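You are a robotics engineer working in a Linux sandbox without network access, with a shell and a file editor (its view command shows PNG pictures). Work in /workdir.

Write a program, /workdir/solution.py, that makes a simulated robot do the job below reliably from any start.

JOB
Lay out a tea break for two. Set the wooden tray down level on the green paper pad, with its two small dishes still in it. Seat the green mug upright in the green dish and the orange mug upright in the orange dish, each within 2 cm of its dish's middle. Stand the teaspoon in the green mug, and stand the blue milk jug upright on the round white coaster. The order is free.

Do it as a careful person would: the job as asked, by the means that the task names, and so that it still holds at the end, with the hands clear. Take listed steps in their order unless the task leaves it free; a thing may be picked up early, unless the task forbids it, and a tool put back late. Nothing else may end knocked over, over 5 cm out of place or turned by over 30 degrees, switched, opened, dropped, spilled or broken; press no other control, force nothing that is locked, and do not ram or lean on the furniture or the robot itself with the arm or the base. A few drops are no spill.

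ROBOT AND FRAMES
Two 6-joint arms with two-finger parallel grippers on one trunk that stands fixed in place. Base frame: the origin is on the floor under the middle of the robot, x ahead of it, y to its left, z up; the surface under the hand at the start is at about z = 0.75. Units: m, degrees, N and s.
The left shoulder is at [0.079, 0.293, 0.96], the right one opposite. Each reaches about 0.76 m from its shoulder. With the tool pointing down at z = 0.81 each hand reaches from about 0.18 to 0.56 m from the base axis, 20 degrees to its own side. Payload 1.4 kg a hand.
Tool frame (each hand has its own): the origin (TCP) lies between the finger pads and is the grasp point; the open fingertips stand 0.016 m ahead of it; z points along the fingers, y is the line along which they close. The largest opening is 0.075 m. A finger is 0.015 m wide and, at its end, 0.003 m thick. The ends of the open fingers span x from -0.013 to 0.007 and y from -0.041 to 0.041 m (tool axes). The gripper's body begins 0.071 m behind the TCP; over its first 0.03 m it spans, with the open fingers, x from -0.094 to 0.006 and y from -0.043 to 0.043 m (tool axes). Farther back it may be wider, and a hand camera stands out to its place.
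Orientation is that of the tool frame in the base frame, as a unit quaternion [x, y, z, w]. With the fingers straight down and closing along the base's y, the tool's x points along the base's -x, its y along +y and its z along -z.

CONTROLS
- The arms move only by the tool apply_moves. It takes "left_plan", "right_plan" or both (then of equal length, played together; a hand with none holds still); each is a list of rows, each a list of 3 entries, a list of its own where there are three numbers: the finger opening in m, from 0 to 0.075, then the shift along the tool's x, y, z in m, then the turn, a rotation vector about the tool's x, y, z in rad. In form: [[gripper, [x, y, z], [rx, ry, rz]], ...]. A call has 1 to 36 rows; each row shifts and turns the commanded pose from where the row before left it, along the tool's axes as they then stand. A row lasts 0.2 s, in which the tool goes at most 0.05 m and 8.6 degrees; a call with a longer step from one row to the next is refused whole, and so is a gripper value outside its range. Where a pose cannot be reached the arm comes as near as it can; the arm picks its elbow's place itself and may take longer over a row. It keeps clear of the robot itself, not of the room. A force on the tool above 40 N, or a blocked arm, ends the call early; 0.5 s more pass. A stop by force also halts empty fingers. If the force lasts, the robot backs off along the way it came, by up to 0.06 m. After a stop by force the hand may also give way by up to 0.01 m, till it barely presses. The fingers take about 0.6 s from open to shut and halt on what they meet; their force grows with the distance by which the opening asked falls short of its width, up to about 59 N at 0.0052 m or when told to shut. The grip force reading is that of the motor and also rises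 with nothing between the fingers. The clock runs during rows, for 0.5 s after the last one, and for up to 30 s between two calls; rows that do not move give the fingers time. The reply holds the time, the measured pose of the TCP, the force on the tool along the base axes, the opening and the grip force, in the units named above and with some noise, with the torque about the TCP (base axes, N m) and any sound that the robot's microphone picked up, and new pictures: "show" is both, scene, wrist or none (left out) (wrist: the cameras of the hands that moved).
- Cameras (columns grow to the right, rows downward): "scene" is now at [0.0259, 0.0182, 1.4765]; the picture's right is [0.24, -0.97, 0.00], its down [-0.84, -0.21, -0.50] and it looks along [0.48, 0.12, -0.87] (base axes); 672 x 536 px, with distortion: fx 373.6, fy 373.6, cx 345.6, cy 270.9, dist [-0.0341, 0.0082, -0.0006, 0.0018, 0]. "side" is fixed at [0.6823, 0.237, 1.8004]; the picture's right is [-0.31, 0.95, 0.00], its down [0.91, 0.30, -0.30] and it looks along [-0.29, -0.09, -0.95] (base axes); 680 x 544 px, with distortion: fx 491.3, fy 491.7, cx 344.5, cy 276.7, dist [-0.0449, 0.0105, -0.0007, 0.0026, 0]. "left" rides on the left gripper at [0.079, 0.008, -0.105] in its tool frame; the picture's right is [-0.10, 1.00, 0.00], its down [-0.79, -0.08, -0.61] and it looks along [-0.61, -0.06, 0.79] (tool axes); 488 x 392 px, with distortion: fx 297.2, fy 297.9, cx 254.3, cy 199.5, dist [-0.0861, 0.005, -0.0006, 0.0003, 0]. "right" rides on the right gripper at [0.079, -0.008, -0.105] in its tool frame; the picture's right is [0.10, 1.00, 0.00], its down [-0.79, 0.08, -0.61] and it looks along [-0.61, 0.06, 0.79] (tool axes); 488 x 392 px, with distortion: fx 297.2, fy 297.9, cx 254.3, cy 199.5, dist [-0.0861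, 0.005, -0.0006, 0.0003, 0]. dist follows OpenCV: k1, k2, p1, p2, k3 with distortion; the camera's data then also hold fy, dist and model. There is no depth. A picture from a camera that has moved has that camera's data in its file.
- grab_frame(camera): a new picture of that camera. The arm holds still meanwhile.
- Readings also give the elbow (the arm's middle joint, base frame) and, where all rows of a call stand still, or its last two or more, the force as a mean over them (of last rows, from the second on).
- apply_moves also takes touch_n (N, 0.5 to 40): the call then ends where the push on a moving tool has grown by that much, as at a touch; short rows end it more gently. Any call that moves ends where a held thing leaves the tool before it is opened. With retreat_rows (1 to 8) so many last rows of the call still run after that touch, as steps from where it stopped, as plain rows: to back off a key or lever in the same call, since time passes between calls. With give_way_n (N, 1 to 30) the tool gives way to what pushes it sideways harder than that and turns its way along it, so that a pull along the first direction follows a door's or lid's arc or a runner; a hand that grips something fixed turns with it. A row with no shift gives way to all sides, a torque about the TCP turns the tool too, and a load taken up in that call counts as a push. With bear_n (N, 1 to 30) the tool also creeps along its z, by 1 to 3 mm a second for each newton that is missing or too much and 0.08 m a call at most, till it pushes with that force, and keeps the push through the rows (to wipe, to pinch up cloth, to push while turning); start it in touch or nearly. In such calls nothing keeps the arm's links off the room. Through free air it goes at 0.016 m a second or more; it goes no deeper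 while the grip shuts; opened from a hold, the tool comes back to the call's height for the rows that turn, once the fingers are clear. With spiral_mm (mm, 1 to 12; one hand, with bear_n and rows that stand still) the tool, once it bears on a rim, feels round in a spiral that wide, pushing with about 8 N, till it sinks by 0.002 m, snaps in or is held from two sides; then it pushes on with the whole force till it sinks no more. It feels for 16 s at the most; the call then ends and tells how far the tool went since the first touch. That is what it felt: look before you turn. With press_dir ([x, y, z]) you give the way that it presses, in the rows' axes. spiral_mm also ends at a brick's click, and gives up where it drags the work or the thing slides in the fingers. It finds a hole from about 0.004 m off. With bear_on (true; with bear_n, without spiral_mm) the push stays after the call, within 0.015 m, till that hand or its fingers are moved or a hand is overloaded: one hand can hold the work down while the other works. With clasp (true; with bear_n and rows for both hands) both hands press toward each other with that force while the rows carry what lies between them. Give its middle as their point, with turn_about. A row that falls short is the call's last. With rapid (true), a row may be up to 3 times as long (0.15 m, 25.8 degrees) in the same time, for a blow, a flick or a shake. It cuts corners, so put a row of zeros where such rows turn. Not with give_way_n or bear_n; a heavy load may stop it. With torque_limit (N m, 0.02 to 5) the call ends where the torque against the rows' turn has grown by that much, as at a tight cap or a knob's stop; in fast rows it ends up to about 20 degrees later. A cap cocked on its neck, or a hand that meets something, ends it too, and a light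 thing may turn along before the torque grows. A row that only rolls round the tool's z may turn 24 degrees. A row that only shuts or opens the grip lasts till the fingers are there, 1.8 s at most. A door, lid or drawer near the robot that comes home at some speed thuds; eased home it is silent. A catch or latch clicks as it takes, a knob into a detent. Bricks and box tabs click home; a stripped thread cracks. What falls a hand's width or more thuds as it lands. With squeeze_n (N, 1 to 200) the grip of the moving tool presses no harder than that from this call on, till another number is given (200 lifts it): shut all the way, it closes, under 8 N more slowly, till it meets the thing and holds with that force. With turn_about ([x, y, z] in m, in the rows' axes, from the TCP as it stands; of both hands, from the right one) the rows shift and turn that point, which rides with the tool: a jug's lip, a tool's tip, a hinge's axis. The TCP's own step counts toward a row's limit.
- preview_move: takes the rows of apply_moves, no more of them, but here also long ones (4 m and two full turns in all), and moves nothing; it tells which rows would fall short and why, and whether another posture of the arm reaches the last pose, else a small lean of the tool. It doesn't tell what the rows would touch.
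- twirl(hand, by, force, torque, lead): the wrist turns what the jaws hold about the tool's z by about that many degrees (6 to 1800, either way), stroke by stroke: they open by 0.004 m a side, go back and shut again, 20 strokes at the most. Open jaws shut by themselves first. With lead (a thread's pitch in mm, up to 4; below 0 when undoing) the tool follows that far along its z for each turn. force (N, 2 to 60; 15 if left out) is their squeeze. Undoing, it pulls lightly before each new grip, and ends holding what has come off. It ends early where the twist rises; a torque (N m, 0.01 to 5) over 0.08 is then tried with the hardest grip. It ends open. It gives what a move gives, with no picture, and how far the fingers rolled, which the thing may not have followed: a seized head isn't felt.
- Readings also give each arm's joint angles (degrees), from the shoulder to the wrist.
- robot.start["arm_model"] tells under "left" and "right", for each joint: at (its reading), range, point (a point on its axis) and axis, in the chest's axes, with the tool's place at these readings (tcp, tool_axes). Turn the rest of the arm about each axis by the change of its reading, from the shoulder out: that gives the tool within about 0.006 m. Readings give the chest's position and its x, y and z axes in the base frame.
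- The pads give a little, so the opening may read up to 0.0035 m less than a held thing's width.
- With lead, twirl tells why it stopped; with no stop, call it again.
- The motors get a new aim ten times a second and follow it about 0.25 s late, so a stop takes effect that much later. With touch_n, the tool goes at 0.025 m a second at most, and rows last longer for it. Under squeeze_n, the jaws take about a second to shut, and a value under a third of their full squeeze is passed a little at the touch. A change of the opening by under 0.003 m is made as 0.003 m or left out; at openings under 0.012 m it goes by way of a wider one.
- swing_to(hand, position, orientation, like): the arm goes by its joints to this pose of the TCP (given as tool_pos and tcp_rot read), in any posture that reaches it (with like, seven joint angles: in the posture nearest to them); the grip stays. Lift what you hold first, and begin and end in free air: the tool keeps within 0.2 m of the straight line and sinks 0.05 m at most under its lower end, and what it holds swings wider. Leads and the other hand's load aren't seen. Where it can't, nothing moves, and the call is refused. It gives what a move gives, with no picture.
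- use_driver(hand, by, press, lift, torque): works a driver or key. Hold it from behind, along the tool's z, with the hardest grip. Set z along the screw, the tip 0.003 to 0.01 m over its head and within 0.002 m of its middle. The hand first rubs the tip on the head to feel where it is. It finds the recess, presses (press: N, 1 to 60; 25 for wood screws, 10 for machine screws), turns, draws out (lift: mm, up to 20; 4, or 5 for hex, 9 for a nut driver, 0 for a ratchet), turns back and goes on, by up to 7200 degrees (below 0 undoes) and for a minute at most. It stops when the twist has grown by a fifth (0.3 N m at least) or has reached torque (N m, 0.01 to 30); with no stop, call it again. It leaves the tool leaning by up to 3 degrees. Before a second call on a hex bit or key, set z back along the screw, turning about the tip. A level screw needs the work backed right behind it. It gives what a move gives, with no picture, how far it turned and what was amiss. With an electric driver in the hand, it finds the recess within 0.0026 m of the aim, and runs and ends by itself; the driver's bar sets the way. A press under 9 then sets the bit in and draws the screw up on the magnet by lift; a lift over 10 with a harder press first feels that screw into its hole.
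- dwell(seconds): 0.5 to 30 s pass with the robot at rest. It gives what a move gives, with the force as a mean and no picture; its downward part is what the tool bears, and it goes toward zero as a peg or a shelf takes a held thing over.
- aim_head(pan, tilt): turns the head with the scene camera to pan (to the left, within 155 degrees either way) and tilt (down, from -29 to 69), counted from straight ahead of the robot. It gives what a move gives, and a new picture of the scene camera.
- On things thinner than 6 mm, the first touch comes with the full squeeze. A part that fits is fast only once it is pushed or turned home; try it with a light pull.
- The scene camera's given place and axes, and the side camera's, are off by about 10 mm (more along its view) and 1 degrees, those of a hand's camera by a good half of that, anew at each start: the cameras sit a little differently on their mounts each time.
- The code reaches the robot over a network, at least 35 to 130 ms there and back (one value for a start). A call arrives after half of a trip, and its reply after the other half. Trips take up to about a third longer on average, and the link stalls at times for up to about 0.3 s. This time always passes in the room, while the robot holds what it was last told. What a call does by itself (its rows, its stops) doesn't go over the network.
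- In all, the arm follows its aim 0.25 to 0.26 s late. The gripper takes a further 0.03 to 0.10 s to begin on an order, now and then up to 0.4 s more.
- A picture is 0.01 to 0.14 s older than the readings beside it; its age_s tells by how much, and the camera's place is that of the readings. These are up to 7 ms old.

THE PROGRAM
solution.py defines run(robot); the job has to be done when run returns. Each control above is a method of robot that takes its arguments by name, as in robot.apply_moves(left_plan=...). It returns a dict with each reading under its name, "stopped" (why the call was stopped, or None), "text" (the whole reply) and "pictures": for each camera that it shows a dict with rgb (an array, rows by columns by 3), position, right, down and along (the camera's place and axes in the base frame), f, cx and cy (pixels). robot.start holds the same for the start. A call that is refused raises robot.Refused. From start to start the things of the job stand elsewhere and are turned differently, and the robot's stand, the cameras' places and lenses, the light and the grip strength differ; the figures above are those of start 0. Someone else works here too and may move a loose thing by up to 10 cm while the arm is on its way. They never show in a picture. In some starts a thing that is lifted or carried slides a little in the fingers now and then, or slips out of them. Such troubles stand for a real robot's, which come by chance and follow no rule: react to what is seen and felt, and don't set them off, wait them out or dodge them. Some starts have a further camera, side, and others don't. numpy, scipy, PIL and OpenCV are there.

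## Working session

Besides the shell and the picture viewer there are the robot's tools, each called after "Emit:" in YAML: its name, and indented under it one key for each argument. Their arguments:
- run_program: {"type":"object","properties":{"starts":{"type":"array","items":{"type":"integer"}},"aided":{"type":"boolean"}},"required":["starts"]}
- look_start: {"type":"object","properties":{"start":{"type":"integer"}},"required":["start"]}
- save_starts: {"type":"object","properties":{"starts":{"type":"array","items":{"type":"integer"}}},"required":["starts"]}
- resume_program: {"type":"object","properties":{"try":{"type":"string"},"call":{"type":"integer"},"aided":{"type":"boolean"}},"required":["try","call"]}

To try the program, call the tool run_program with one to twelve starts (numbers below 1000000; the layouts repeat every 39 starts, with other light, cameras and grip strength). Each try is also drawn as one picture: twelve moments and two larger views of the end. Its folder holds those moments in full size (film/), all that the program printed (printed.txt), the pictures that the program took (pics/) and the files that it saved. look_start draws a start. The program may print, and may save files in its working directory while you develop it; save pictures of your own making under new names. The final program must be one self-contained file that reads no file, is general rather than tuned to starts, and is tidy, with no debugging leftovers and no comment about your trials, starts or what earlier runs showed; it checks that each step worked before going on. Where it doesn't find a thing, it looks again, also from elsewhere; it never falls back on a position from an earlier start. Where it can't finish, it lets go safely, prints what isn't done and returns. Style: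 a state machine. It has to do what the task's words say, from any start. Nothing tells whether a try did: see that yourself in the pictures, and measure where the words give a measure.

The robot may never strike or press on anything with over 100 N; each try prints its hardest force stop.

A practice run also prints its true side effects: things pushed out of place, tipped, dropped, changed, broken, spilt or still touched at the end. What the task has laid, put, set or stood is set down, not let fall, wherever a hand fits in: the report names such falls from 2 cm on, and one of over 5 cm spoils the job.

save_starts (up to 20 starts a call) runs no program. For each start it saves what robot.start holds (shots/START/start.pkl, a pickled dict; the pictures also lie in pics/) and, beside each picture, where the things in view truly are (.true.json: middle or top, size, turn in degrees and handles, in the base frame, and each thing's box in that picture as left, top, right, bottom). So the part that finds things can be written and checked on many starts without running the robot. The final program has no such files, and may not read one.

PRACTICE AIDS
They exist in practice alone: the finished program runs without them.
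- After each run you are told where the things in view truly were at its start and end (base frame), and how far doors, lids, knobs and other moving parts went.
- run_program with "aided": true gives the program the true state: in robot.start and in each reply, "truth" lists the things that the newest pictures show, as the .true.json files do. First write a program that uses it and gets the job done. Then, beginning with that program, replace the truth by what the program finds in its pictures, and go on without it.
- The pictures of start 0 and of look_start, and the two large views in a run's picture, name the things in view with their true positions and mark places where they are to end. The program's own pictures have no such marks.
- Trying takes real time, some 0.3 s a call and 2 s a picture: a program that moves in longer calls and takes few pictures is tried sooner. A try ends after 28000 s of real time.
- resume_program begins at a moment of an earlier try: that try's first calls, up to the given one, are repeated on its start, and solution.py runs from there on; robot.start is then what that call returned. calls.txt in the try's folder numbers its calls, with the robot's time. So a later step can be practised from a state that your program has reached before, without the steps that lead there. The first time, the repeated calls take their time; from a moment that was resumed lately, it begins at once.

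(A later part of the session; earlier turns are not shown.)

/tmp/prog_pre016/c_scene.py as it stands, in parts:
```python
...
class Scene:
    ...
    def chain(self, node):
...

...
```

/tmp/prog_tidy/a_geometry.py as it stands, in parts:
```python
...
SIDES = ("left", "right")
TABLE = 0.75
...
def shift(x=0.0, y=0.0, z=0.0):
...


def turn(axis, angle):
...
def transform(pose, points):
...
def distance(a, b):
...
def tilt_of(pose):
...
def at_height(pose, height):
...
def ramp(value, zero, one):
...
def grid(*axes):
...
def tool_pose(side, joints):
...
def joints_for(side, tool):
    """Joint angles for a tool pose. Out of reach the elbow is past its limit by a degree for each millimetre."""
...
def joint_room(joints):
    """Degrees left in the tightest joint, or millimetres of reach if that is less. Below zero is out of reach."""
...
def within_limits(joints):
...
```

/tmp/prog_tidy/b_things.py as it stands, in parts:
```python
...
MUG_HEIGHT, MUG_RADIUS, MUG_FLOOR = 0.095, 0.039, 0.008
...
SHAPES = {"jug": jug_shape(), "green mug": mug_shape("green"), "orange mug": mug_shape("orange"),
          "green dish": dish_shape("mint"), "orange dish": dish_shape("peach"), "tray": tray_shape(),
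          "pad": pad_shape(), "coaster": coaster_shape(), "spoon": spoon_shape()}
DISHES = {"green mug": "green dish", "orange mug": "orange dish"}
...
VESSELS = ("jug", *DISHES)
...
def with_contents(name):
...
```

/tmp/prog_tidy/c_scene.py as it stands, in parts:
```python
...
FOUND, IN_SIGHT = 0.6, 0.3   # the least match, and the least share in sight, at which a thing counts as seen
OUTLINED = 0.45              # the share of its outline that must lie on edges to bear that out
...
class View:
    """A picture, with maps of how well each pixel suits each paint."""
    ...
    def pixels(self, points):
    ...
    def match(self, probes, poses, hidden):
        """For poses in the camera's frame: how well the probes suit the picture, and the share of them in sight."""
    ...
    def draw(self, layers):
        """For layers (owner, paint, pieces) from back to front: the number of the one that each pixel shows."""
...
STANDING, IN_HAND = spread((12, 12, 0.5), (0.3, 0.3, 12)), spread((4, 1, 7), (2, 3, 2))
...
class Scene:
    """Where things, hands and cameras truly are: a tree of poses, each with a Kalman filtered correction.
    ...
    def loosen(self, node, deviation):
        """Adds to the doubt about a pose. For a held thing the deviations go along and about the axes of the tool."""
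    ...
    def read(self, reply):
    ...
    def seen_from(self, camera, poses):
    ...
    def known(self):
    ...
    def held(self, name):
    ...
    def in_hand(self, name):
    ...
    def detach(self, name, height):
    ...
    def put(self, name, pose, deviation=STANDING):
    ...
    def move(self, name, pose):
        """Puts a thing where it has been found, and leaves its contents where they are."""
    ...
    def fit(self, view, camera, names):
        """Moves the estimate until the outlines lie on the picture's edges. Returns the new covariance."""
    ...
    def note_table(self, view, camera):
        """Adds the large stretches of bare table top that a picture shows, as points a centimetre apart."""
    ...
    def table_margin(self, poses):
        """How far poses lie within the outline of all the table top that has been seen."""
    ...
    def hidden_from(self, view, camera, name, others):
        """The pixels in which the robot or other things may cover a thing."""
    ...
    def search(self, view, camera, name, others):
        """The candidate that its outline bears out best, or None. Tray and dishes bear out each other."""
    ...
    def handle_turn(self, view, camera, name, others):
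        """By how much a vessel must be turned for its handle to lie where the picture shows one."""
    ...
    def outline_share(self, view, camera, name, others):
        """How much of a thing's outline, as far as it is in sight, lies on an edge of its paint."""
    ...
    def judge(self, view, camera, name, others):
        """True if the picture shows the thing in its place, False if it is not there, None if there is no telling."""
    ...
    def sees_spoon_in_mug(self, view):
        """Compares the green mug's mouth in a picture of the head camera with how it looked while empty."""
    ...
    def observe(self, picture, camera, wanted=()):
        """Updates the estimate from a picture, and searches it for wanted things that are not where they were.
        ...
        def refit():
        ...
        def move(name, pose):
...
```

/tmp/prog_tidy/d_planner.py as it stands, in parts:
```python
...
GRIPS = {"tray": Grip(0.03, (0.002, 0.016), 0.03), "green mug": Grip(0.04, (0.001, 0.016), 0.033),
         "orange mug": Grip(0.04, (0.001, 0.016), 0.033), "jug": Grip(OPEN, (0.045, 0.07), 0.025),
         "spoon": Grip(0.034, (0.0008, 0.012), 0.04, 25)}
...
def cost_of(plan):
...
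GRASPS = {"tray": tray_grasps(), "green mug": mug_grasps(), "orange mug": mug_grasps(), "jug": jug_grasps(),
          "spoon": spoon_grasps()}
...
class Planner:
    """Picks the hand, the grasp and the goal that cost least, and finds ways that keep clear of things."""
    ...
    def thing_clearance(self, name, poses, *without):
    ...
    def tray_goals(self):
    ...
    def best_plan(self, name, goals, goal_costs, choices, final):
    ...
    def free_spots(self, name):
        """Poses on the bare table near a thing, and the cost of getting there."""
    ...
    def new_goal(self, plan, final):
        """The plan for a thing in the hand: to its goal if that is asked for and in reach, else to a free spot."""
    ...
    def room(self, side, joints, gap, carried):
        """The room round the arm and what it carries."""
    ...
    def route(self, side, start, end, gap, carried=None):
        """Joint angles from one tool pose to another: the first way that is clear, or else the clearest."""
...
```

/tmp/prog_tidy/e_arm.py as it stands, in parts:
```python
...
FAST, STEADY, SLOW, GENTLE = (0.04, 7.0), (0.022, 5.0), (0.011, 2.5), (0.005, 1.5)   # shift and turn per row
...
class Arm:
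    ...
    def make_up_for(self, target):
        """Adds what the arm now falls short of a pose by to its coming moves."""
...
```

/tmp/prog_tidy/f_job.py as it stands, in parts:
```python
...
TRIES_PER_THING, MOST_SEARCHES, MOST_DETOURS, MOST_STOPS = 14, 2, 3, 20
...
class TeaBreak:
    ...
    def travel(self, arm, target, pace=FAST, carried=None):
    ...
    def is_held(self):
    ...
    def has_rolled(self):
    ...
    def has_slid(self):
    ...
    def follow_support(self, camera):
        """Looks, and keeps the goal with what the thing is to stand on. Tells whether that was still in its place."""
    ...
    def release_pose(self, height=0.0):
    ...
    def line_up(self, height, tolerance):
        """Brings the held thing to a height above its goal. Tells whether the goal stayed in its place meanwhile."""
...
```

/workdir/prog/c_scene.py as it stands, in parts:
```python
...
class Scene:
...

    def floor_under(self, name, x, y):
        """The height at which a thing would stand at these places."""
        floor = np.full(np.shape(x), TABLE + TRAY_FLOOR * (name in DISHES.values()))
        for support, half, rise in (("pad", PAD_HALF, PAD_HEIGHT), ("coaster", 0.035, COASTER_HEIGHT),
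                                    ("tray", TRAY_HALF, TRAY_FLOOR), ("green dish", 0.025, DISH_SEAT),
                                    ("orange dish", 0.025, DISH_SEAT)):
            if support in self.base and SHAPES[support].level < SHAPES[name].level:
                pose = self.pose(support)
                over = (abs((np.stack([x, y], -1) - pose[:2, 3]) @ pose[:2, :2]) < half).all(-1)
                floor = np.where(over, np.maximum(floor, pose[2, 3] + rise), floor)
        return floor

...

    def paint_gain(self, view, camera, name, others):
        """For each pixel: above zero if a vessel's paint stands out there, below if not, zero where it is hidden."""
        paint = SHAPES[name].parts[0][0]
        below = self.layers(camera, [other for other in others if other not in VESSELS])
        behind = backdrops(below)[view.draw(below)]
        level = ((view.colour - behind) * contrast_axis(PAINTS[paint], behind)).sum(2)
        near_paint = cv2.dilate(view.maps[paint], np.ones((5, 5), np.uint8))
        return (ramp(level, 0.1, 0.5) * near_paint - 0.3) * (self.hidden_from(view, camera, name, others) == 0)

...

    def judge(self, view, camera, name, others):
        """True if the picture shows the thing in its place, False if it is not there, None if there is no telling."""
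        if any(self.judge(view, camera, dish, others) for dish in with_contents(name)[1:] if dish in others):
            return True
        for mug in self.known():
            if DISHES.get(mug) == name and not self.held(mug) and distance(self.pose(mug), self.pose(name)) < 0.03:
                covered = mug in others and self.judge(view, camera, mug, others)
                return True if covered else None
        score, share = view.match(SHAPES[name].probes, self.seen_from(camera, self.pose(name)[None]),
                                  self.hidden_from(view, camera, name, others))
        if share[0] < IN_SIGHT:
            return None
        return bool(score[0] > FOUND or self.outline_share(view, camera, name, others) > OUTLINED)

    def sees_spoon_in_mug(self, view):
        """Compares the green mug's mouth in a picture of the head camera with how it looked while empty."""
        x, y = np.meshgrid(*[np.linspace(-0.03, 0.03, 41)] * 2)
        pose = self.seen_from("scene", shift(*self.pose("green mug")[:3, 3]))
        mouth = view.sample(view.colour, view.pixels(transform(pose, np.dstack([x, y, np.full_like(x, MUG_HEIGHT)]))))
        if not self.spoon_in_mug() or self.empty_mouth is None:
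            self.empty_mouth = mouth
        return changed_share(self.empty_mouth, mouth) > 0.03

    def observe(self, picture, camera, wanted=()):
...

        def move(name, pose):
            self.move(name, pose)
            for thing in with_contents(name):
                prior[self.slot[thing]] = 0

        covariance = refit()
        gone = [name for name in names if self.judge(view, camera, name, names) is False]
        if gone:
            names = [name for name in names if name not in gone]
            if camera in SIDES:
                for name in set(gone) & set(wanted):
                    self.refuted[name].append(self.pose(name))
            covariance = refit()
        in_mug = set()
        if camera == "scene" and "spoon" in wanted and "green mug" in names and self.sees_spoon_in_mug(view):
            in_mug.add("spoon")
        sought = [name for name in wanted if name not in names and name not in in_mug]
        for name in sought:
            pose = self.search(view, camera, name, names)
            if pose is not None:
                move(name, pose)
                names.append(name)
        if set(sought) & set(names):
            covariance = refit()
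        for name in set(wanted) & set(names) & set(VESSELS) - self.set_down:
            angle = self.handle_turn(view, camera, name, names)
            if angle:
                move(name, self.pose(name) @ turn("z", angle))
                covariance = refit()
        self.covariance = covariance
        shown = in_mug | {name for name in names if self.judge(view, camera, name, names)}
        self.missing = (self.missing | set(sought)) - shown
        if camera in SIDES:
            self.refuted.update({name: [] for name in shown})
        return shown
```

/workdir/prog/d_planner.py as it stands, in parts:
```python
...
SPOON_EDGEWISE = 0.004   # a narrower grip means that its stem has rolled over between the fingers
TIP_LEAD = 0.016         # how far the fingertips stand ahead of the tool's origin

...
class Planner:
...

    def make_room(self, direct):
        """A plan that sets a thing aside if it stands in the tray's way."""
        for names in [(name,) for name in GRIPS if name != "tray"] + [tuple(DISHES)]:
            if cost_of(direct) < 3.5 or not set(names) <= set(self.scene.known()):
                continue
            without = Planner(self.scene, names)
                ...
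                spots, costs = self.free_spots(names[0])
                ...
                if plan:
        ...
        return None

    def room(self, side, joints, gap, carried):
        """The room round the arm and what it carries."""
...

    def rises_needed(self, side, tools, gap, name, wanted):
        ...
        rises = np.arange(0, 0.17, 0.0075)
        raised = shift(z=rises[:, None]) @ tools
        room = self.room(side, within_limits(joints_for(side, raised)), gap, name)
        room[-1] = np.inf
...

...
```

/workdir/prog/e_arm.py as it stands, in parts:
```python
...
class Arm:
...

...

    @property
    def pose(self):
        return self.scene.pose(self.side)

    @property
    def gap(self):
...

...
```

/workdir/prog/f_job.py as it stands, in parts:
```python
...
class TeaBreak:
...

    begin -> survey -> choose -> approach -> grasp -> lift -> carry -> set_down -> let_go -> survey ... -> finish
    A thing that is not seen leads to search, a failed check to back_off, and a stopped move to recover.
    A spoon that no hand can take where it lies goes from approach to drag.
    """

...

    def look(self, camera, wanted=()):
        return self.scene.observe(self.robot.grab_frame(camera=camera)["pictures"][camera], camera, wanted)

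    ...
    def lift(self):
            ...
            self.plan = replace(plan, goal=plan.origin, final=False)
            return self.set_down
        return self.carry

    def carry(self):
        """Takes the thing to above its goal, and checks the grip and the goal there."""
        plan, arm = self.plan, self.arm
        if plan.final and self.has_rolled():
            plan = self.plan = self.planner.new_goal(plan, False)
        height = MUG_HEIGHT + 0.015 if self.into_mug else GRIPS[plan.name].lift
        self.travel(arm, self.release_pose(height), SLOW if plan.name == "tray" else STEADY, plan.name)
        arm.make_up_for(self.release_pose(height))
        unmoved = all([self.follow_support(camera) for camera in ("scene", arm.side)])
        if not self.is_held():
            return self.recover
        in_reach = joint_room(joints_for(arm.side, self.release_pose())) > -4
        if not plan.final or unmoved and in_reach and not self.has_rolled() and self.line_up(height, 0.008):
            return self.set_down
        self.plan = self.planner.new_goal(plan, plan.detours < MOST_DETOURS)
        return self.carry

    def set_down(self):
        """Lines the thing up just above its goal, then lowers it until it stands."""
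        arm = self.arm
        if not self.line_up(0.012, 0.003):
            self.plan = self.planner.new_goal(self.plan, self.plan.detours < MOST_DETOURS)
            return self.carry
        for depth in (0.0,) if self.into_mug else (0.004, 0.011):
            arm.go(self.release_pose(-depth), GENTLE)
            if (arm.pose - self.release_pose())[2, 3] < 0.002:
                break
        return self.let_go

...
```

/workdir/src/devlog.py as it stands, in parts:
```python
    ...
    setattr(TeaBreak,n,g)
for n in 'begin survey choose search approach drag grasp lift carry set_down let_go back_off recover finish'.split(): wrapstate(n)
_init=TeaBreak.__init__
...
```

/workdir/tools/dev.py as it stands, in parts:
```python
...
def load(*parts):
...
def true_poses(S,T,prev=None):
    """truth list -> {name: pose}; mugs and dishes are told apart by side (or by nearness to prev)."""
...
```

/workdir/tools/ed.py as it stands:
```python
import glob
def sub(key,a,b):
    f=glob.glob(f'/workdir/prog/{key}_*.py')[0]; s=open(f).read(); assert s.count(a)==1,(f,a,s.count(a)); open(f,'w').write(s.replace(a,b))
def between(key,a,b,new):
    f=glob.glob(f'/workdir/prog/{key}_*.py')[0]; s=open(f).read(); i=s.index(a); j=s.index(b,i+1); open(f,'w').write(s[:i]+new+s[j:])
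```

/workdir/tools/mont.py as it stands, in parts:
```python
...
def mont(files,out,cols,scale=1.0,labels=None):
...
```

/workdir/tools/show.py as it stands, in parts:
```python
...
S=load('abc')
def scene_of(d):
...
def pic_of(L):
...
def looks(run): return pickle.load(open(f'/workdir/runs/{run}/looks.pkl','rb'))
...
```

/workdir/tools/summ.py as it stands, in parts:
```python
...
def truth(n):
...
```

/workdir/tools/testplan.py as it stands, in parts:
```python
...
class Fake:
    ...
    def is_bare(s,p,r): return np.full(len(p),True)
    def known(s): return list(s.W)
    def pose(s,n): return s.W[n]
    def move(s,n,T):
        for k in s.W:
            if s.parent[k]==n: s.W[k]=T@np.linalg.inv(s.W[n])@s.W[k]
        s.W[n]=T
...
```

```bash
cd /workdir; python3 - <<'P'
import sys; sys.path.insert(0,'tools')
from ed import *
between('c','    def judge(self','    def sees_spoon_in_mug','''    def judge(self, view, camera, name, others):
        """True if the picture shows the thing in its place, False if it is not there, None if there is no telling."""
        for mug in self.known():
            if DISHES.get(mug) == name and not self.held(mug) and distance(self.pose(mug), self.pose(name)) < 0.03:
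                covered = mug in others and self.judge(view, camera, mug, others)
                return True if covered else None
        least_outline = OUTLINED
        if name == "tray" and camera not in SIDES and not self.held(name):
            least_outline += 0.1   # shifted along its walls, it would still keep much of its outline
        elif any(self.judge(view, camera, dish, others) for dish in with_contents(name)[1:] if dish in others):
            return True
        score, share = view.match(SHAPES[name].probes, self.seen_from(camera, self.pose(name)[None]),
                                  self.hidden_from(view, camera, name, others))
        if share[0] < IN_SIGHT:
            return None
        return bool(score[0] > FOUND or self.outline_share(view, camera, name, others) > least_outline)

''')
sub('c','''    def floor_under(self''','''    def mugs_in_tray(self):
        standing = [mug for mug in DISHES if mug in self.base and not self.held(mug)]
        return [mug for mug in standing if "tray" in self.base and distance(self.pose(mug), self.pose("tray")) < 0.08]

    def shove_tray(self, motion):
        """Moves the tray with all that stands in it. Returns the things that were put anew."""
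        shoved = ["tray", *self.mugs_in_tray()]
        for name in shoved:
            self.put(name, motion @ self.pose(name))
        return shoved

    def floor_under(self''')
sub('c','''    def paint_gain(self''','''    def tray_motion(self, view, camera, name, pose, others):
        """If a thing in the tray has been found at a new pose, and the tray has gone along with it: their motion."""
        if "tray" not in self.base or name not in self.base or name not in (*DISHES.values(), *self.mugs_in_tray()):
            return None
        if distance(pose, self.pose(name)) < 0.02:
            return None
        best, best_share = None, max(self.outline_share(view, camera, "tray", others), OUTLINED) + 0.1
        for angle in (0, -20, 20):
            motion = shift(*pose[:2, 3]) @ turn("z", angle) @ shift(*-self.pose(name)[:2, 3])
            trial = deepcopy(self)
            names = {name, *others, *trial.shove_tray(motion)}
            trial.fit(view, camera, names)
            share = trial.outline_share(view, camera, "tray", names)
            if share > best_share:
                best, best_share = motion, share
        return best

    def paint_gain(self''')
between('c','''        def move(name, pose):''','''        self.covariance = covariance''','''        def move(name, pose):
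            self.move(name, pose)
            for thing in with_contents(name):
                prior[self.slot[thing]] = 0

        def seek(name):
            pose = self.search(view, camera, name, names)
            if pose is None:
                return
            motion = self.tray_motion(view, camera, name, pose, names)
            if motion is None:
                move(name, pose)
            else:
                for thing in self.shove_tray(motion):
                    prior[self.slot[thing]] = 0
                    names.extend({thing} - set(names))
            names.extend({name} - set(names))

        covariance = refit()
        for name in names:
            if self.parent[name] == camera and self.judge(view, camera, name, names) is False:
                self.loosen(name, 2 * IN_HAND)   # it may have slid far between the fingers
                covariance = refit()
        gone = [name for name in names if self.judge(view, camera, name, names) is False]
        if gone:
            names = [name for name in names if name not in gone]
            if camera in SIDES:
                for name in set(gone) & set(wanted):
                    self.refuted[name].append(self.pose(name))
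            covariance = refit()
        in_mug = set()
        if camera == "scene" and "spoon" in wanted and "green mug" in names and self.sees_spoon_in_mug(view):
            in_mug.add("spoon")
        sought = [name for name in wanted if name not in names and name not in in_mug]
        for name in sought:
            if name not in names:
                seek(name)
        if set(sought) & set(names):
            covariance = refit()
        for name in set(wanted) & set(names) & set(VESSELS) - self.set_down:
            angle = self.handle_turn(view, camera, name, names)
            if angle:
                move(name, self.pose(name) @ turn("z", angle))
                covariance = refit()
''')
P
cat > tools/chain.py <<'P'
# chain.py RUN i j k...: replays the given looks in a row, carrying the scene along
from show import *
run=sys.argv[1]; LK=looks(run); ids=list(map(int,sys.argv[2:])); sc=scene_of(LK[ids[0]]['before']); ims=[]
for i in ids:
    L=LK[i]; b=L['before']; p=pic_of(L)
    if i!=ids[0]: sc.read({**{s+'_tool_pos':b['base'][s+' joints'][:3,3] for s in S.SIDES},**{s+'_tcp_rot':S.Rotation.from_matrix(b['base'][s+' joints'][:3,:3]).as_quat() for s in S.SIDES},**{s+'_finger_gap':b['gap'][s] for s in S.SIDES}})
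    for k in sc.known():
        if sc.parent[k] in S.SIDES and b['parent'][k] not in S.SIDES: sc.detach(k,.75)
    t0=time.time(); shown=sc.observe(p,L['camera'],L['wanted']); print(i,sorted(shown),'missing',sc.missing,'%.1fs'%(time.time()-t0),{k:np.round(sc.in_hand(k)[:3,3]*1000) for k in sc.known() if sc.parent[k] in S.SIDES})
    im=draw(S,sc,p,L['camera'],1)
    if L['camera']=='scene':
        c=S.View(p).pixels(sc.seen_from('scene',sc.pose('tray'))[:3,3]); im=cv2.getRectSubPix(draw(S,sc,p,'scene',2.5),(488,392),tuple(c*2.5))
    ims.append(cv2.resize(im,(488,392)))
mont(ims,'out/m1.png',min(4,len(ims)),1,ids)
P
OMP_NUM_THREADS=1 python3 tools/chain.py 022_start1027 37 38 39 40 41 44 46 47
```

```text
37 ['orange mug'] missing set() 0.2s {'orange mug': array([ 7., 38., 81.])}
38 ['coaster', 'green dish', 'green mug', 'jug', 'orange dish', 'orange mug', 'pad', 'tray'] missing set() 0.8s {'orange mug': array([ 7., 38., 81.])}
39 ['orange dish', 'orange mug', 'spoon', 'tray'] missing set() 0.5s {'orange mug': array([ 14.,  26., 110.])}
40 ['coaster', 'green dish', 'green mug', 'jug', 'orange dish', 'orange mug', 'pad', 'spoon', 'tray'] missing set() 0.2s {'orange mug': array([ 13.,  26., 109.])}
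41 ['orange mug'] missing set() 0.2s {'orange mug': array([ 15.,  29., 106.])}
44 ['orange mug'] missing set() 0.2s {'orange mug': array([ 15.,  30., 105.])}
46 ['coaster', 'green dish', 'green mug', 'jug', 'orange dish', 'orange mug', 'pad', 'spoon', 'tray'] missing set() 1.2s {}
47 ['green dish', 'green mug', 'orange dish', 'orange mug', 'pad', 'spoon', 'tray'] missing set() 0.3s {}
```

View /workdir/out/m1.png

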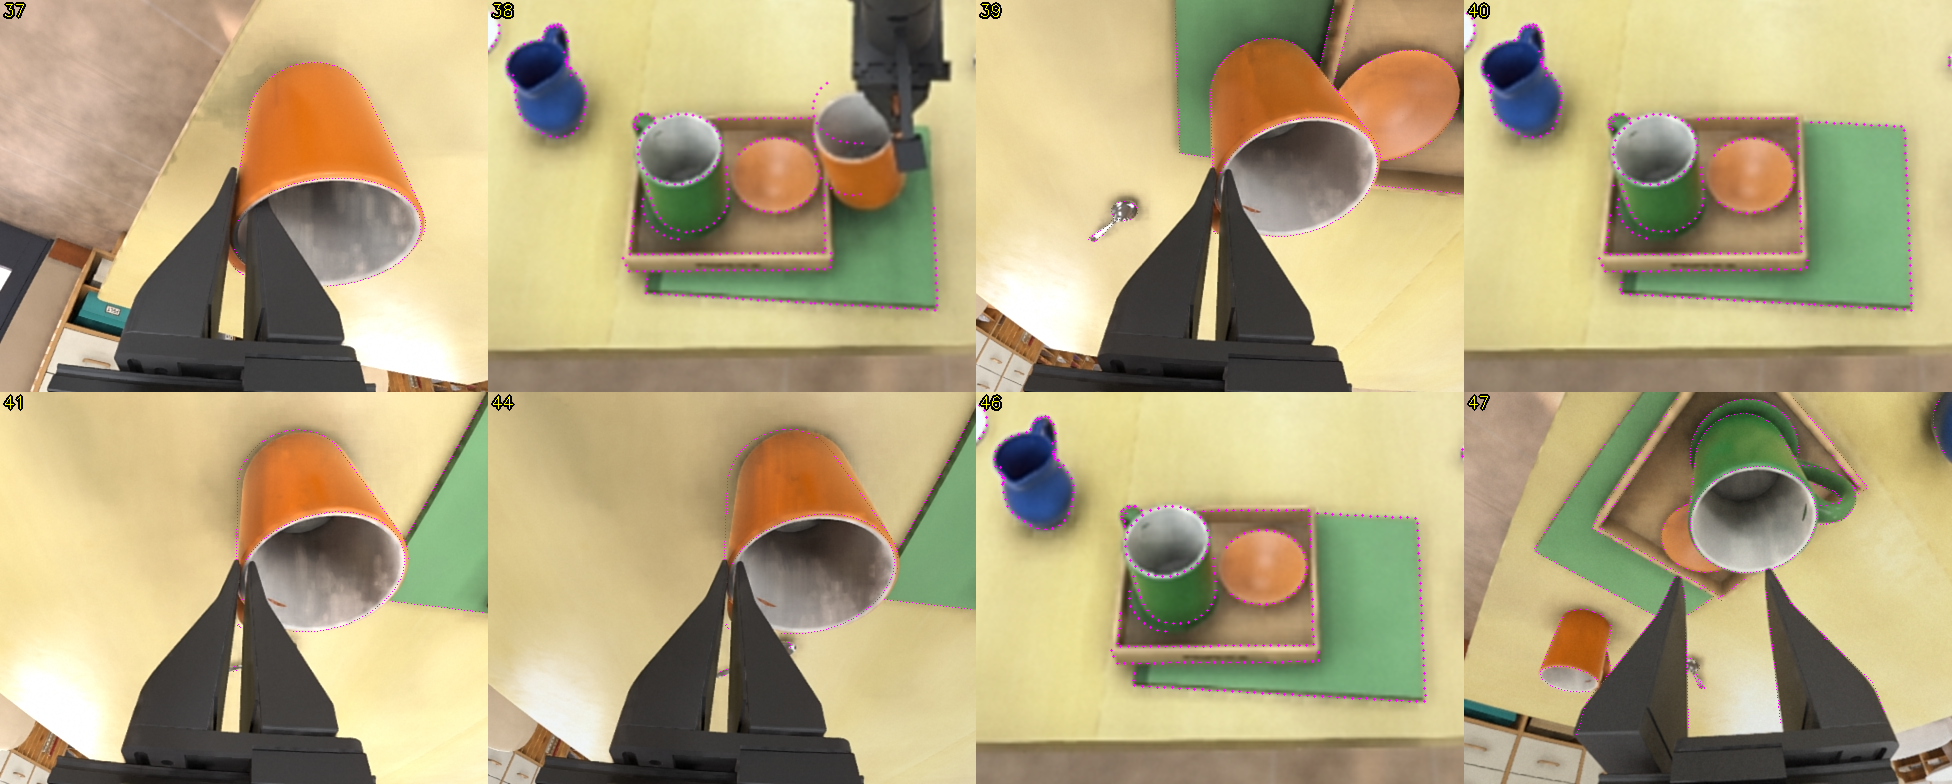

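```bash
cd /workdir; python3 - <<'P'
import sys; sys.path.insert(0,'tools')
from ed import *
between('d','    def make_room(self','    def room(self','''    def set_aside(self, name):
        """A plan that takes a thing well away from the tray and the pad."""
        spots, costs = self.free_spots(name)
        lane = np.minimum(*(distance(spots, self.scene.pose(end)) for end in ("tray", "pad")))
        return self.best_plan(name, spots, np.where(lane > 0.3, costs, np.inf), GRASPS[name], False)

    def make_room(self, direct):
        """A plan that sets a thing aside if it stands in the tray or in its way."""
        hindering = self.scene.mugs_in_tray()
        for names in [(name,) for name in GRIPS if name != "tray"] + [tuple(DISHES)]:
            if cost_of(direct) > 3.5 and set(names) <= set(self.scene.known()):
                without = Planner(self.scene, names)
                freed = without.best_plan("tray", *without.tray_goals(), GRASPS["tray"], True)
                hindering += names[:1] * bool(cost_of(freed) + 3 < cost_of(direct))
        return next(filter(None, map(self.set_aside, hindering)), None)

    def hazard(self, name, poses):
        """How bad it would be for a thing to slip at these poses: over the tray, over a vessel or near the edge."""
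        goal = ("green mug",) if name == "spoon" else ()
        low, high = (self.thing_clearance(name, at_height(poses, TABLE + rise), *goal) for rise in (0.012, 0.05))
        margin = self.scene.table_margin(poses.reshape(-1, 4, 4)).reshape(poses.shape[:-2])
        return 1 + 5 * ramp(low, 0.03, 0) + 20 * ramp(high, 0.04, 0) + 20 * ramp(margin, 0.08, 0.02)

    def halt(self, side, name, end):
        """A tool pose beside the tray by way of which a held thing passes over the least, or None."""
        held, start = self.scene.in_hand(name), self.scene.pose(side)
        reach, towards = grid(np.arange(0.1, 0.26, 0.02), np.radians(np.arange(0, 360, 15)))
        halts = shift(reach * np.cos(towards), reach * np.sin(towards)) @ end
        if name in VESSELS:
            halts = at_height(halts, (start @ held)[2, 3] - (end @ held - end)[2, 3])
        joints = joints_for(side, halts)
        usable = (joint_room(joints) > 3) & (self.room(side, within_limits(joints), 0.01, name) > 0.015)
        usable &= self.thing_clearance(name, at_height(halts @ held, TABLE + 0.012)) > 0.015
        halts, cost = halts[usable], 0
        if not len(halts):
            return None
        for tool in (start, end):
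            legs = ((tool - halts) @ held)[:, :2, 3].T
            along = shift(*np.linspace(0, legs, 16, axis=1)) @ halts @ held
            cost += np.hypot(*legs) * self.hazard(name, along).mean(0)
        return halts[cost.argmin()]

''')
sub('d','''        raised = shift(z=rises[:, None]) @ tools
''','''        raised = shift(z=rises[:, None] - SLIDE_ROOM) @ tools
''')
sub('d','''TIP_LEAD = 0.016 ''','''SLIDE_ROOM = 0.0075      # extra room under a carried vessel, in case it slides down between the fingers
TIP_LEAD = 0.016 ''')
sub('f','''lift -> carry -> set_down -> let_go -> survey ... -> finish
    A thing''','''lift -> carry -> set_down -> let_go -> survey ... -> finish
    What goes into the tray passes through bring_near before carry.
    A thing''')
sub('f','''    def look(self, camera''','''    @property
    def arrival_height(self):
        return MUG_HEIGHT + 0.015 if self.into_mug else GRIPS[self.plan.name].lift

    def look(self, camera''')
between('f','''            return self.set_down
        return self.carry

    def carry''','''    def set_down''','''            return self.set_down
        return self.bring_near if plan.final and plan.name in (*DISHES, "spoon") else self.carry

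    def bring_near(self):
        """Takes the thing to beside the tray. It only goes on from there if the grip is still sound."""
        plan, arm = self.plan, self.arm
        halt = self.planner.halt(arm.side, plan.name, self.release_pose(self.arrival_height))
        if halt is not None and not self.has_rolled():
            self.travel(arm, halt, STEADY, plan.name)
            self.look(arm.side)
        if not self.is_held():
            return self.recover
        if self.has_rolled() or self.has_slid() and tilt_of(plan.origin) < 4:
            self.plan = self.planner.new_goal(plan, False)
        return self.carry

    def carry(self):
        """Takes the thing to above its goal, and checks the grip and the goal there."""
        plan, arm, height = self.plan, self.arm, self.arrival_height
        self.travel(arm, self.release_pose(height), SLOW if plan.name == "tray" else STEADY, plan.name)
        arm.make_up_for(self.release_pose(height))
        unmoved = all([self.follow_support(camera) for camera in ("scene", arm.side)])
        if not self.is_held():
            return self.recover
        in_reach = joint_room(joints_for(arm.side, self.release_pose())) > -4
        if not plan.final or unmoved and in_reach and self.line_up(height, 0.008):
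            return self.set_down
        self.plan = self.planner.new_goal(plan, plan.detours < MOST_DETOURS)
        return self.carry

''')
P
sed -i "s/grasp lift carry/grasp lift bring_near carry/" src/devlog.py
cat > tools/testhalt.py <<'P'
from dev import *
S=load('abd')
exec(open('tools/testplan.py').read().split("def ang")[0].split("S=load('abd')")[1])
Fake.in_hand=lambda s,n: s.hand
ns=list(map(int,sys.argv[1:])); ims=[]
px=lambda X: np.c_[(.6-X[:,1])*400,(.85-X[:,0])*400].astype(int)
C=load('abc')
for n in ns:
    st=pickle.load(open(f'shots/{n}/start.pkl','rb')); full=C.Scene(st); v=C.View(st['pictures']['scene']); full.base['scene camera']=v.given_pose; full.note_table(v,'scene')
    sc=Fake(true_poses(S,truth(n))); sc.table_margin=full.table_margin; P=S.Planner(sc); out=[]; im=np.full((300,480,3),255,np.uint8)
    cv2.polylines(im,[cv2.convexHull(px(full.bare_table))],True,(200,200,0))
    for name in ('tray','green mug','orange mug','jug','spoon'):
        for k in range(4):
            p=P.plan(name)
            if p is None: break
            if p.final and name in ('green mug','orange mug','spoon'):
                sc.hand=np.linalg.inv(p.hold); up=S.shift(z=S.GRIPS[p.name].lift); t0=time.time()
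                a=up@sc.pose(name)@p.hold; b=(S.shift(z=.11) if name=='spoon' else up)@p.goal@p.hold
                old=sc.W[name]; sc.W[p.side]=a; sc.W[name]=up@old; sc.known=lambda: [k for k in sc.W if k not in S.SIDES]
                h=P.halt(p.side,name,b); dt=time.time()-t0
                way=np.vstack([P.route(p.side,x,y,.007,name) for x,y in ([(a,h),(h,b)] if h is not None else [(a,b)])]); sc.W[name]=old
                T=S.tool_pose(p.side,way)@sc.hand
                if name=='spoon': T=T@S.shift(-.04)
                z=T[:,2,3]-.75; ds=S.distance(T[1:],T[:-1])
                out.append('%s%s len%d max%d room%d %.1fs'%(name[:3],' NOHALT' if h is None else '',ds.sum()*1000,z.max()*1000,P.room(p.side,way,.007,name).min()*1000,dt))
                col={'g':(0,160,0),'o':(0,140,255),'s':(200,0,200)}[name[0]]
                for q in px(T[:,:3,3]): cv2.circle(im,tuple(q),1,col,-1)
                if h is not None: cv2.circle(im,tuple(px((h@sc.hand)[None,:3,3])[0]),6,col,1)
            sc.move(p.name,p.goal)
            if p.final: break
    for k,T in sc.W.items():
        for _,ps in (S.SHAPES[k].parts if k in S.SHAPES else []):
            for q in ps: cv2.polylines(im,[cv2.convexHull(px(S.transform(T,q)))],True,(90,90,90))
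    ims.append(im); print(n,' | '.join(out),flush=True)
mont(ims,os.environ.get('OUT','out/m1.png'),4,1,ns)
P
sed -i "s/    def known(s): return list(s.W)/    def known(s): return list(s.W)\n    def mugs_in_tray(s): return []/" tools/testplan.py
export OMP_NUM_THREADS=1; OUT=out/m2.png python3 tools/testhalt.py $(seq 20 38) > /tmp/cmp/h2.txt 2>&1 & python3 tools/testhalt.py $(seq 0 19); wait; cat /tmp/cmp/h2.txt
```

```text
Traceback (most recent call last):
  File "/workdir/tools/testhalt.py", line 29, in <module>
    sc.move(p.name,p.goal)
    ~~~~~~~^^^^^^^^^^^^^^^
  File "<string>", line 11, in move
KeyError: 'left'Traceback (most recent call last):
  File "/workdir/tools/testhalt.py", line 29, in <module>
    sc.move(p.name,p.goal)
    ~~~~~~~^^^^^^^^^^^^^^^
  File "<string>", line 11, in move
KeyError: 'left'
```

```bash
cd /workdir; sed -i "s/if s.parent\[k\]==n/if s.parent.get(k)==n/" tools/testplan.py
export OMP_NUM_THREADS=1; OUT=out/m2.png python3 tools/testhalt.py $(seq 20 38) > /tmp/cmp/h2.txt 2>&1 & python3 tools/testhalt.py $(seq 0 19); wait; cat /tmp/cmp/h2.txt
```

```text
0 gre len312 max63 room23 0.0s | ora len198 max62 room15 0.0s | spo len520 max213 room16 0.1s
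1 gre len254 max63 room23 0.1s | ora len184 max63 room13 0.1s | spo len662 max215 room28 0.0s
2 gre len292 max63 room23 0.0s | ora len376 max63 room13 0.1s | spo len585 max209 room29 0.1s
3 gre len346 max63 room23 0.0s | ora len349 max63 room14 0.0s | spo len544 max216 room28 0.0s
4 gre len285 max63 room23 0.0s | ora len293 max63 room14 0.1s | spo len508 max215 room19 0.0s
5 gre len287 max63 room23 0.1s | ora len287 max63 room11 0.1s | spo len505 max215 room28 0.1s
6 gre len221 max63 room23 0.1s | ora len268 max63 room14 0.1s | spo len495 max215 room28 0.0s
7 gre len334 max63 room23 0.0s | ora len219 max63 room14 0.1s | spo len634 max215 room28 0.1s
8 gre len298 max63 room23 0.0s | ora len385 max63 room13 0.0s | spo len528 max215 room28 0.1s
9 gre len271 max63 room23 0.1s | ora len249 max63 room15 0.0s | spo len569 max215 room28 0.1s
10 gre len446 max63 room23 0.0s | ora len240 max63 room13 0.1s | spo len616 max215 room28 0.0s
11 gre len397 max92 room23 0.0s | ora len190 max63 room11 0.1s | spo len479 max215 room28 0.0s
12 gre len222 max63 room23 0.0s | ora len336 max63 room17 0.1s | spo len609 max215 room28 0.1s
13 gre len393 max63 room23 0.0s | ora len272 max63 room11 0.1s | spo len556 max215 room28 0.1s
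14 gre len247 max63 room23 0.0s | ora len286 max63 room14 0.1s | spo len631 max215 room28 0.0s
15 gre len328 max63 room23 0.0s | ora len402 max63 room14 0.0s | spo len631 max213 room29 0.1s
16 gre len307 max63 room23 0.0s | ora len317 max62 room12 0.1s | spo len665 max215 room28 0.1s
17 gre len282 max63 room23 0.1s | ora len317 max63 room17 0.1s | spo len697 max215 room28 0.1s
18 gre len306 max63 room23 0.0s | ora len282 max63 room15 0.1s | spo len526 max215 room28 0.0s
19 gre len278 max63 room23 0.0s | ora len335 max63 room14 0.1s | spo len412 max215 room28 0.1s
20 gre len271 max62 room23 0.0s | ora len277 max63 room16 0.0s | spo len543 max215 room28 0.0s
21 gre len267 max62 room23 0.1s | ora len223 max62 room12 0.1s | spo len529 max215 room28 0.0s
22 gre len375 max63 room23 0.0s | ora len345 max63 room14 0.0s | spo len714 max209 room29 0.1s
23 gre len275 max63 room23 0.0s | ora len332 max63 room14 0.0s | spo len616 max215 room28 0.1s
24 gre len314 max63 room23 0.0s | ora len384 max63 room14 0.0s | spo len746 max215 room29 0.0s
25 gre len215 max63 room23 0.0s | ora len172 max62 room13 0.1s | spo len606 max213 room28 0.0s
26 gre len266 max63 room23 0.0s | ora len272 max63 room13 0.1s | spo len639 max248 room28 0.0s
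27 gre len296 max62 room23 0.1s | ora len226 max63 room14 0.1s | spo len476 max215 room28 0.1s
28 gre len414 max63 room23 0.0s | ora len306 max63 room16 0.0s | spo len378 max215 room28 0.0s
29 gre len270 max63 room23 0.0s | ora len304 max63 room12 0.1s | spo len565 max215 room28 0.0s
30 gre len197 max63 room23 0.1s | ora len308 max63 room19 0.1s | spo len781 max215 room28 0.1s
31 gre len266 max63 room23 0.0s | ora len317 max63 room13 0.0s | spo len547 max209 room29 0.2s
32 gre len234 max63 room23 0.0s | ora len151 max63 room16 0.1s | spo len778 max215 room28 0.1s
33 gre len252 max63 room23 0.1s | ora len246 max63 room14 0.1s | spo len622 max209 room29 0.1s
34 gre len235 max63 room23 0.1s | ora len299 max63 room11 0.0s | spo len509 max213 room29 0.1s
35 gre len315 max63 room24 0.0s | ora len554 max63 room14 0.1s | spo len521 max215 room28 0.0s
36 gre len419 max63 room23 0.0s | ora len224 max63 room14 0.1s | spo len443 max215 room28 0.1s
37 gre len413 max63 room23 0.0s | ora len247 max63 room16 0.0s | spo len524 max215 room28 0.0s
38 gre len242 max62 room23 0.0s | ora len320 max63 room13 0.0s | spo len461 max215 room28 0.1s
```

View /workdir/out/m1.png

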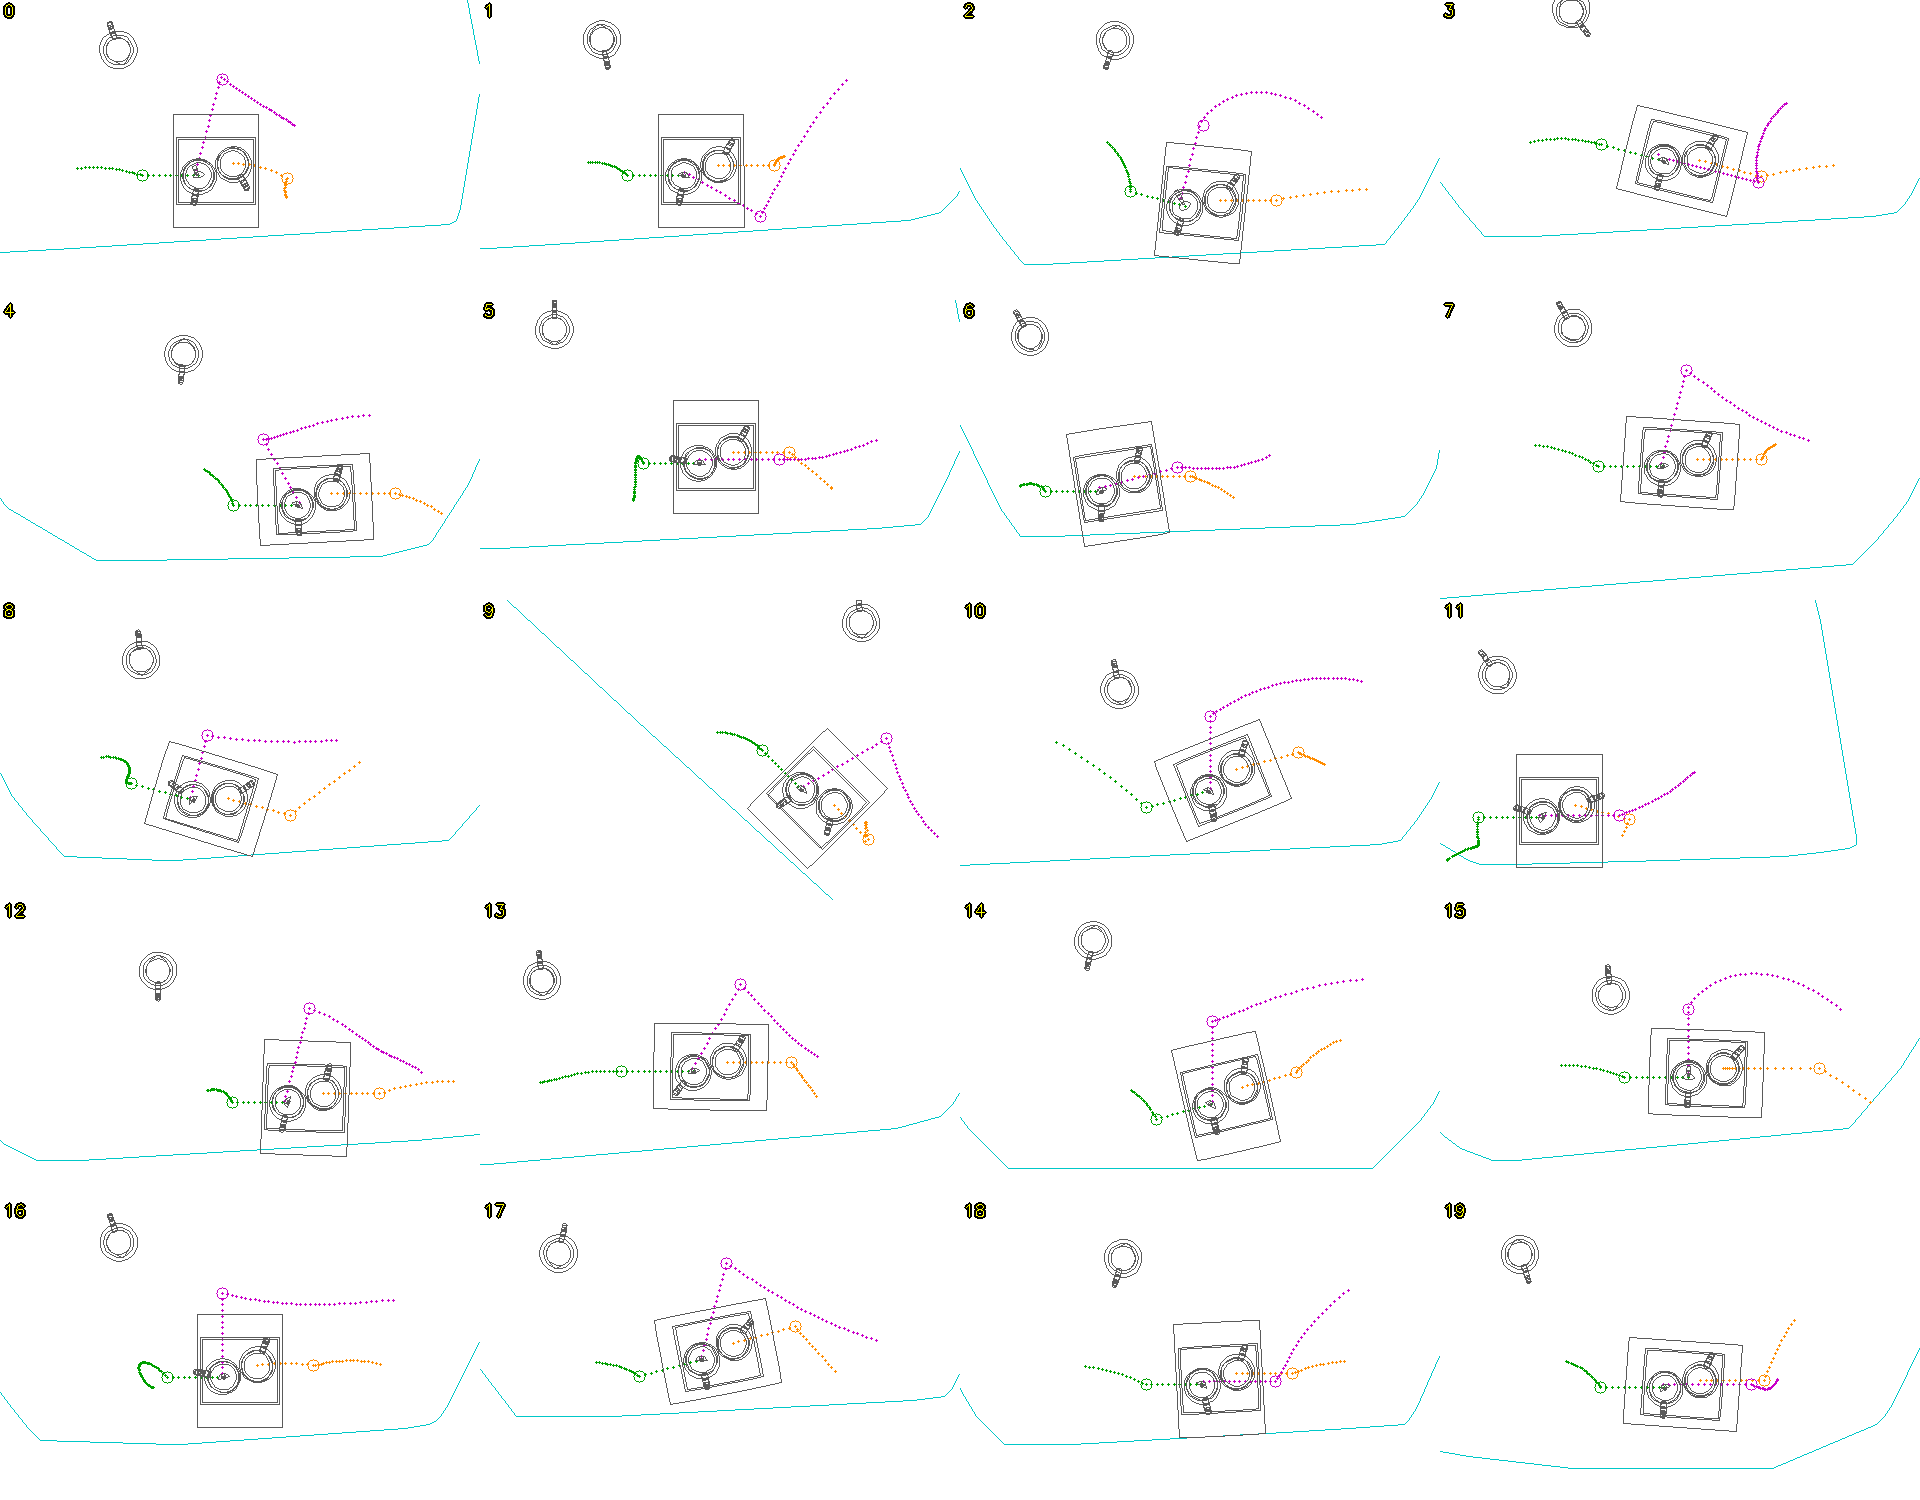

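```bash
cd /workdir; python3 - <<'P'
import sys; sys.path.insert(0,'tools')
from ed import *
between('d','    def halt(self','    def room(self','''    def halt(self, side, name, end):
        """A tool pose beside the tray by way of which a held thing passes over the least, or None."""
        held, start = self.scene.in_hand(name), self.scene.pose(name)
        goal = end @ held
        yaws = np.arange(-90, 91, 15) if name == "spoon" else 0
        reach, towards, yaw = grid(np.arange(0.1, 0.26, 0.02), np.radians(np.arange(0, 360, 15)), yaws)
        x, y, z = goal[:3, 3]
        poses = shift(x + reach * np.cos(towards), y + reach * np.sin(towards), z if name == "spoon" else start[2, 3])
        poses = poses @ turn("z", yaw) @ shift(-x, -y, -z) @ goal
        joints = joints_for(side, poses @ np.linalg.inv(held))
        usable = (joint_room(joints) > 3) & (self.room(side, within_limits(joints), 0.01, name) > 0.015)
        usable &= self.thing_clearance(name, at_height(poses, TABLE + 0.012)) > 0.015
        poses, cost = poses[usable], 0.002 * abs(yaw[usable])
        if not len(poses):
            return None
        for other_end in (start, goal):
            legs = (other_end - poses)[:, :2, 3].T
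            cost += np.hypot(*legs) * self.hazard(name, shift(*np.linspace(0, legs, 16, axis=1)) @ poses).mean(0)
        return poses[cost.argmin()] @ np.linalg.inv(held)

''')
P
export OMP_NUM_THREADS=1; OUT=out/m2.png python3 tools/testhalt.py $(seq 20 38) > /tmp/cmp/h2.txt 2>&1 & python3 tools/testhalt.py $(seq 0 19) | sed 's/gre.*spo/spo/' | paste -sd' '; wait; cat /tmp/cmp/h2.txt | sed 's/gre.*spo/spo/' | paste -sd' '; python3 -c "
import cv2,numpy as np
a,b=cv2.imread('out/m1.png'),cv2.imread('out/m2.png'); cv2.imwrite('out/m3.png',cv2.resize(np.hstack([a,b]),None,fx=.52,fy=.52,interpolation=cv2.INTER_AREA))"
```

```text
0 spo len520 max213 room16 0.7s 1 spo len663 max235 room24 0.2s 2 spo len645 max209 room29 1.0s 3 spo len464 max216 room28 0.2s 4 spo len421 max215 room24 0.3s 5 spo len503 max215 room28 0.7s 6 spo len496 max215 room28 0.4s 7 spo len634 max215 room28 0.9s 8 spo len527 max215 room28 0.8s 9 spo len600 max215 room28 0.7s 10 spo len616 max215 room28 0.3s 11 spo len479 max215 room28 0.3s 12 spo len463 max215 room28 0.7s 13 spo len556 max215 room28 1.1s 14 spo len631 max215 room28 0.3s 15 spo len631 max213 room29 0.8s 16 spo len665 max215 room28 0.9s 17 spo len697 max215 room28 0.7s 18 spo len692 max255 room29 0.2s 19 spo len414 max215 room28 0.7s
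20 spo len543 max215 room28 0.6s 21 spo len640 max235 room14 0.2s 22 spo len714 max209 room29 0.7s 23 spo len616 max215 room28 0.7s 24 spo len650 max285 room29 0.2s 25 spo len457 max213 room29 0.2s 26 spo len619 max215 room28 0.2s 27 spo len478 max215 room28 0.7s 28 spo len378 max215 room28 0.3s 29 spo len460 max215 room29 0.2s 30 spo len852 max215 room28 0.7s 31 spo len483 max209 room29 0.7s 32 spo len778 max215 room28 0.7s 33 spo len605 max209 room29 0.8s 34 spo len509 max213 room29 0.7s 35 spo len453 max215 room28 0.2s 36 spo len435 max215 room28 1.1s 37 spo len494 max215 room28 0.2s 38 spo len461 max215 room28 1.0s
```

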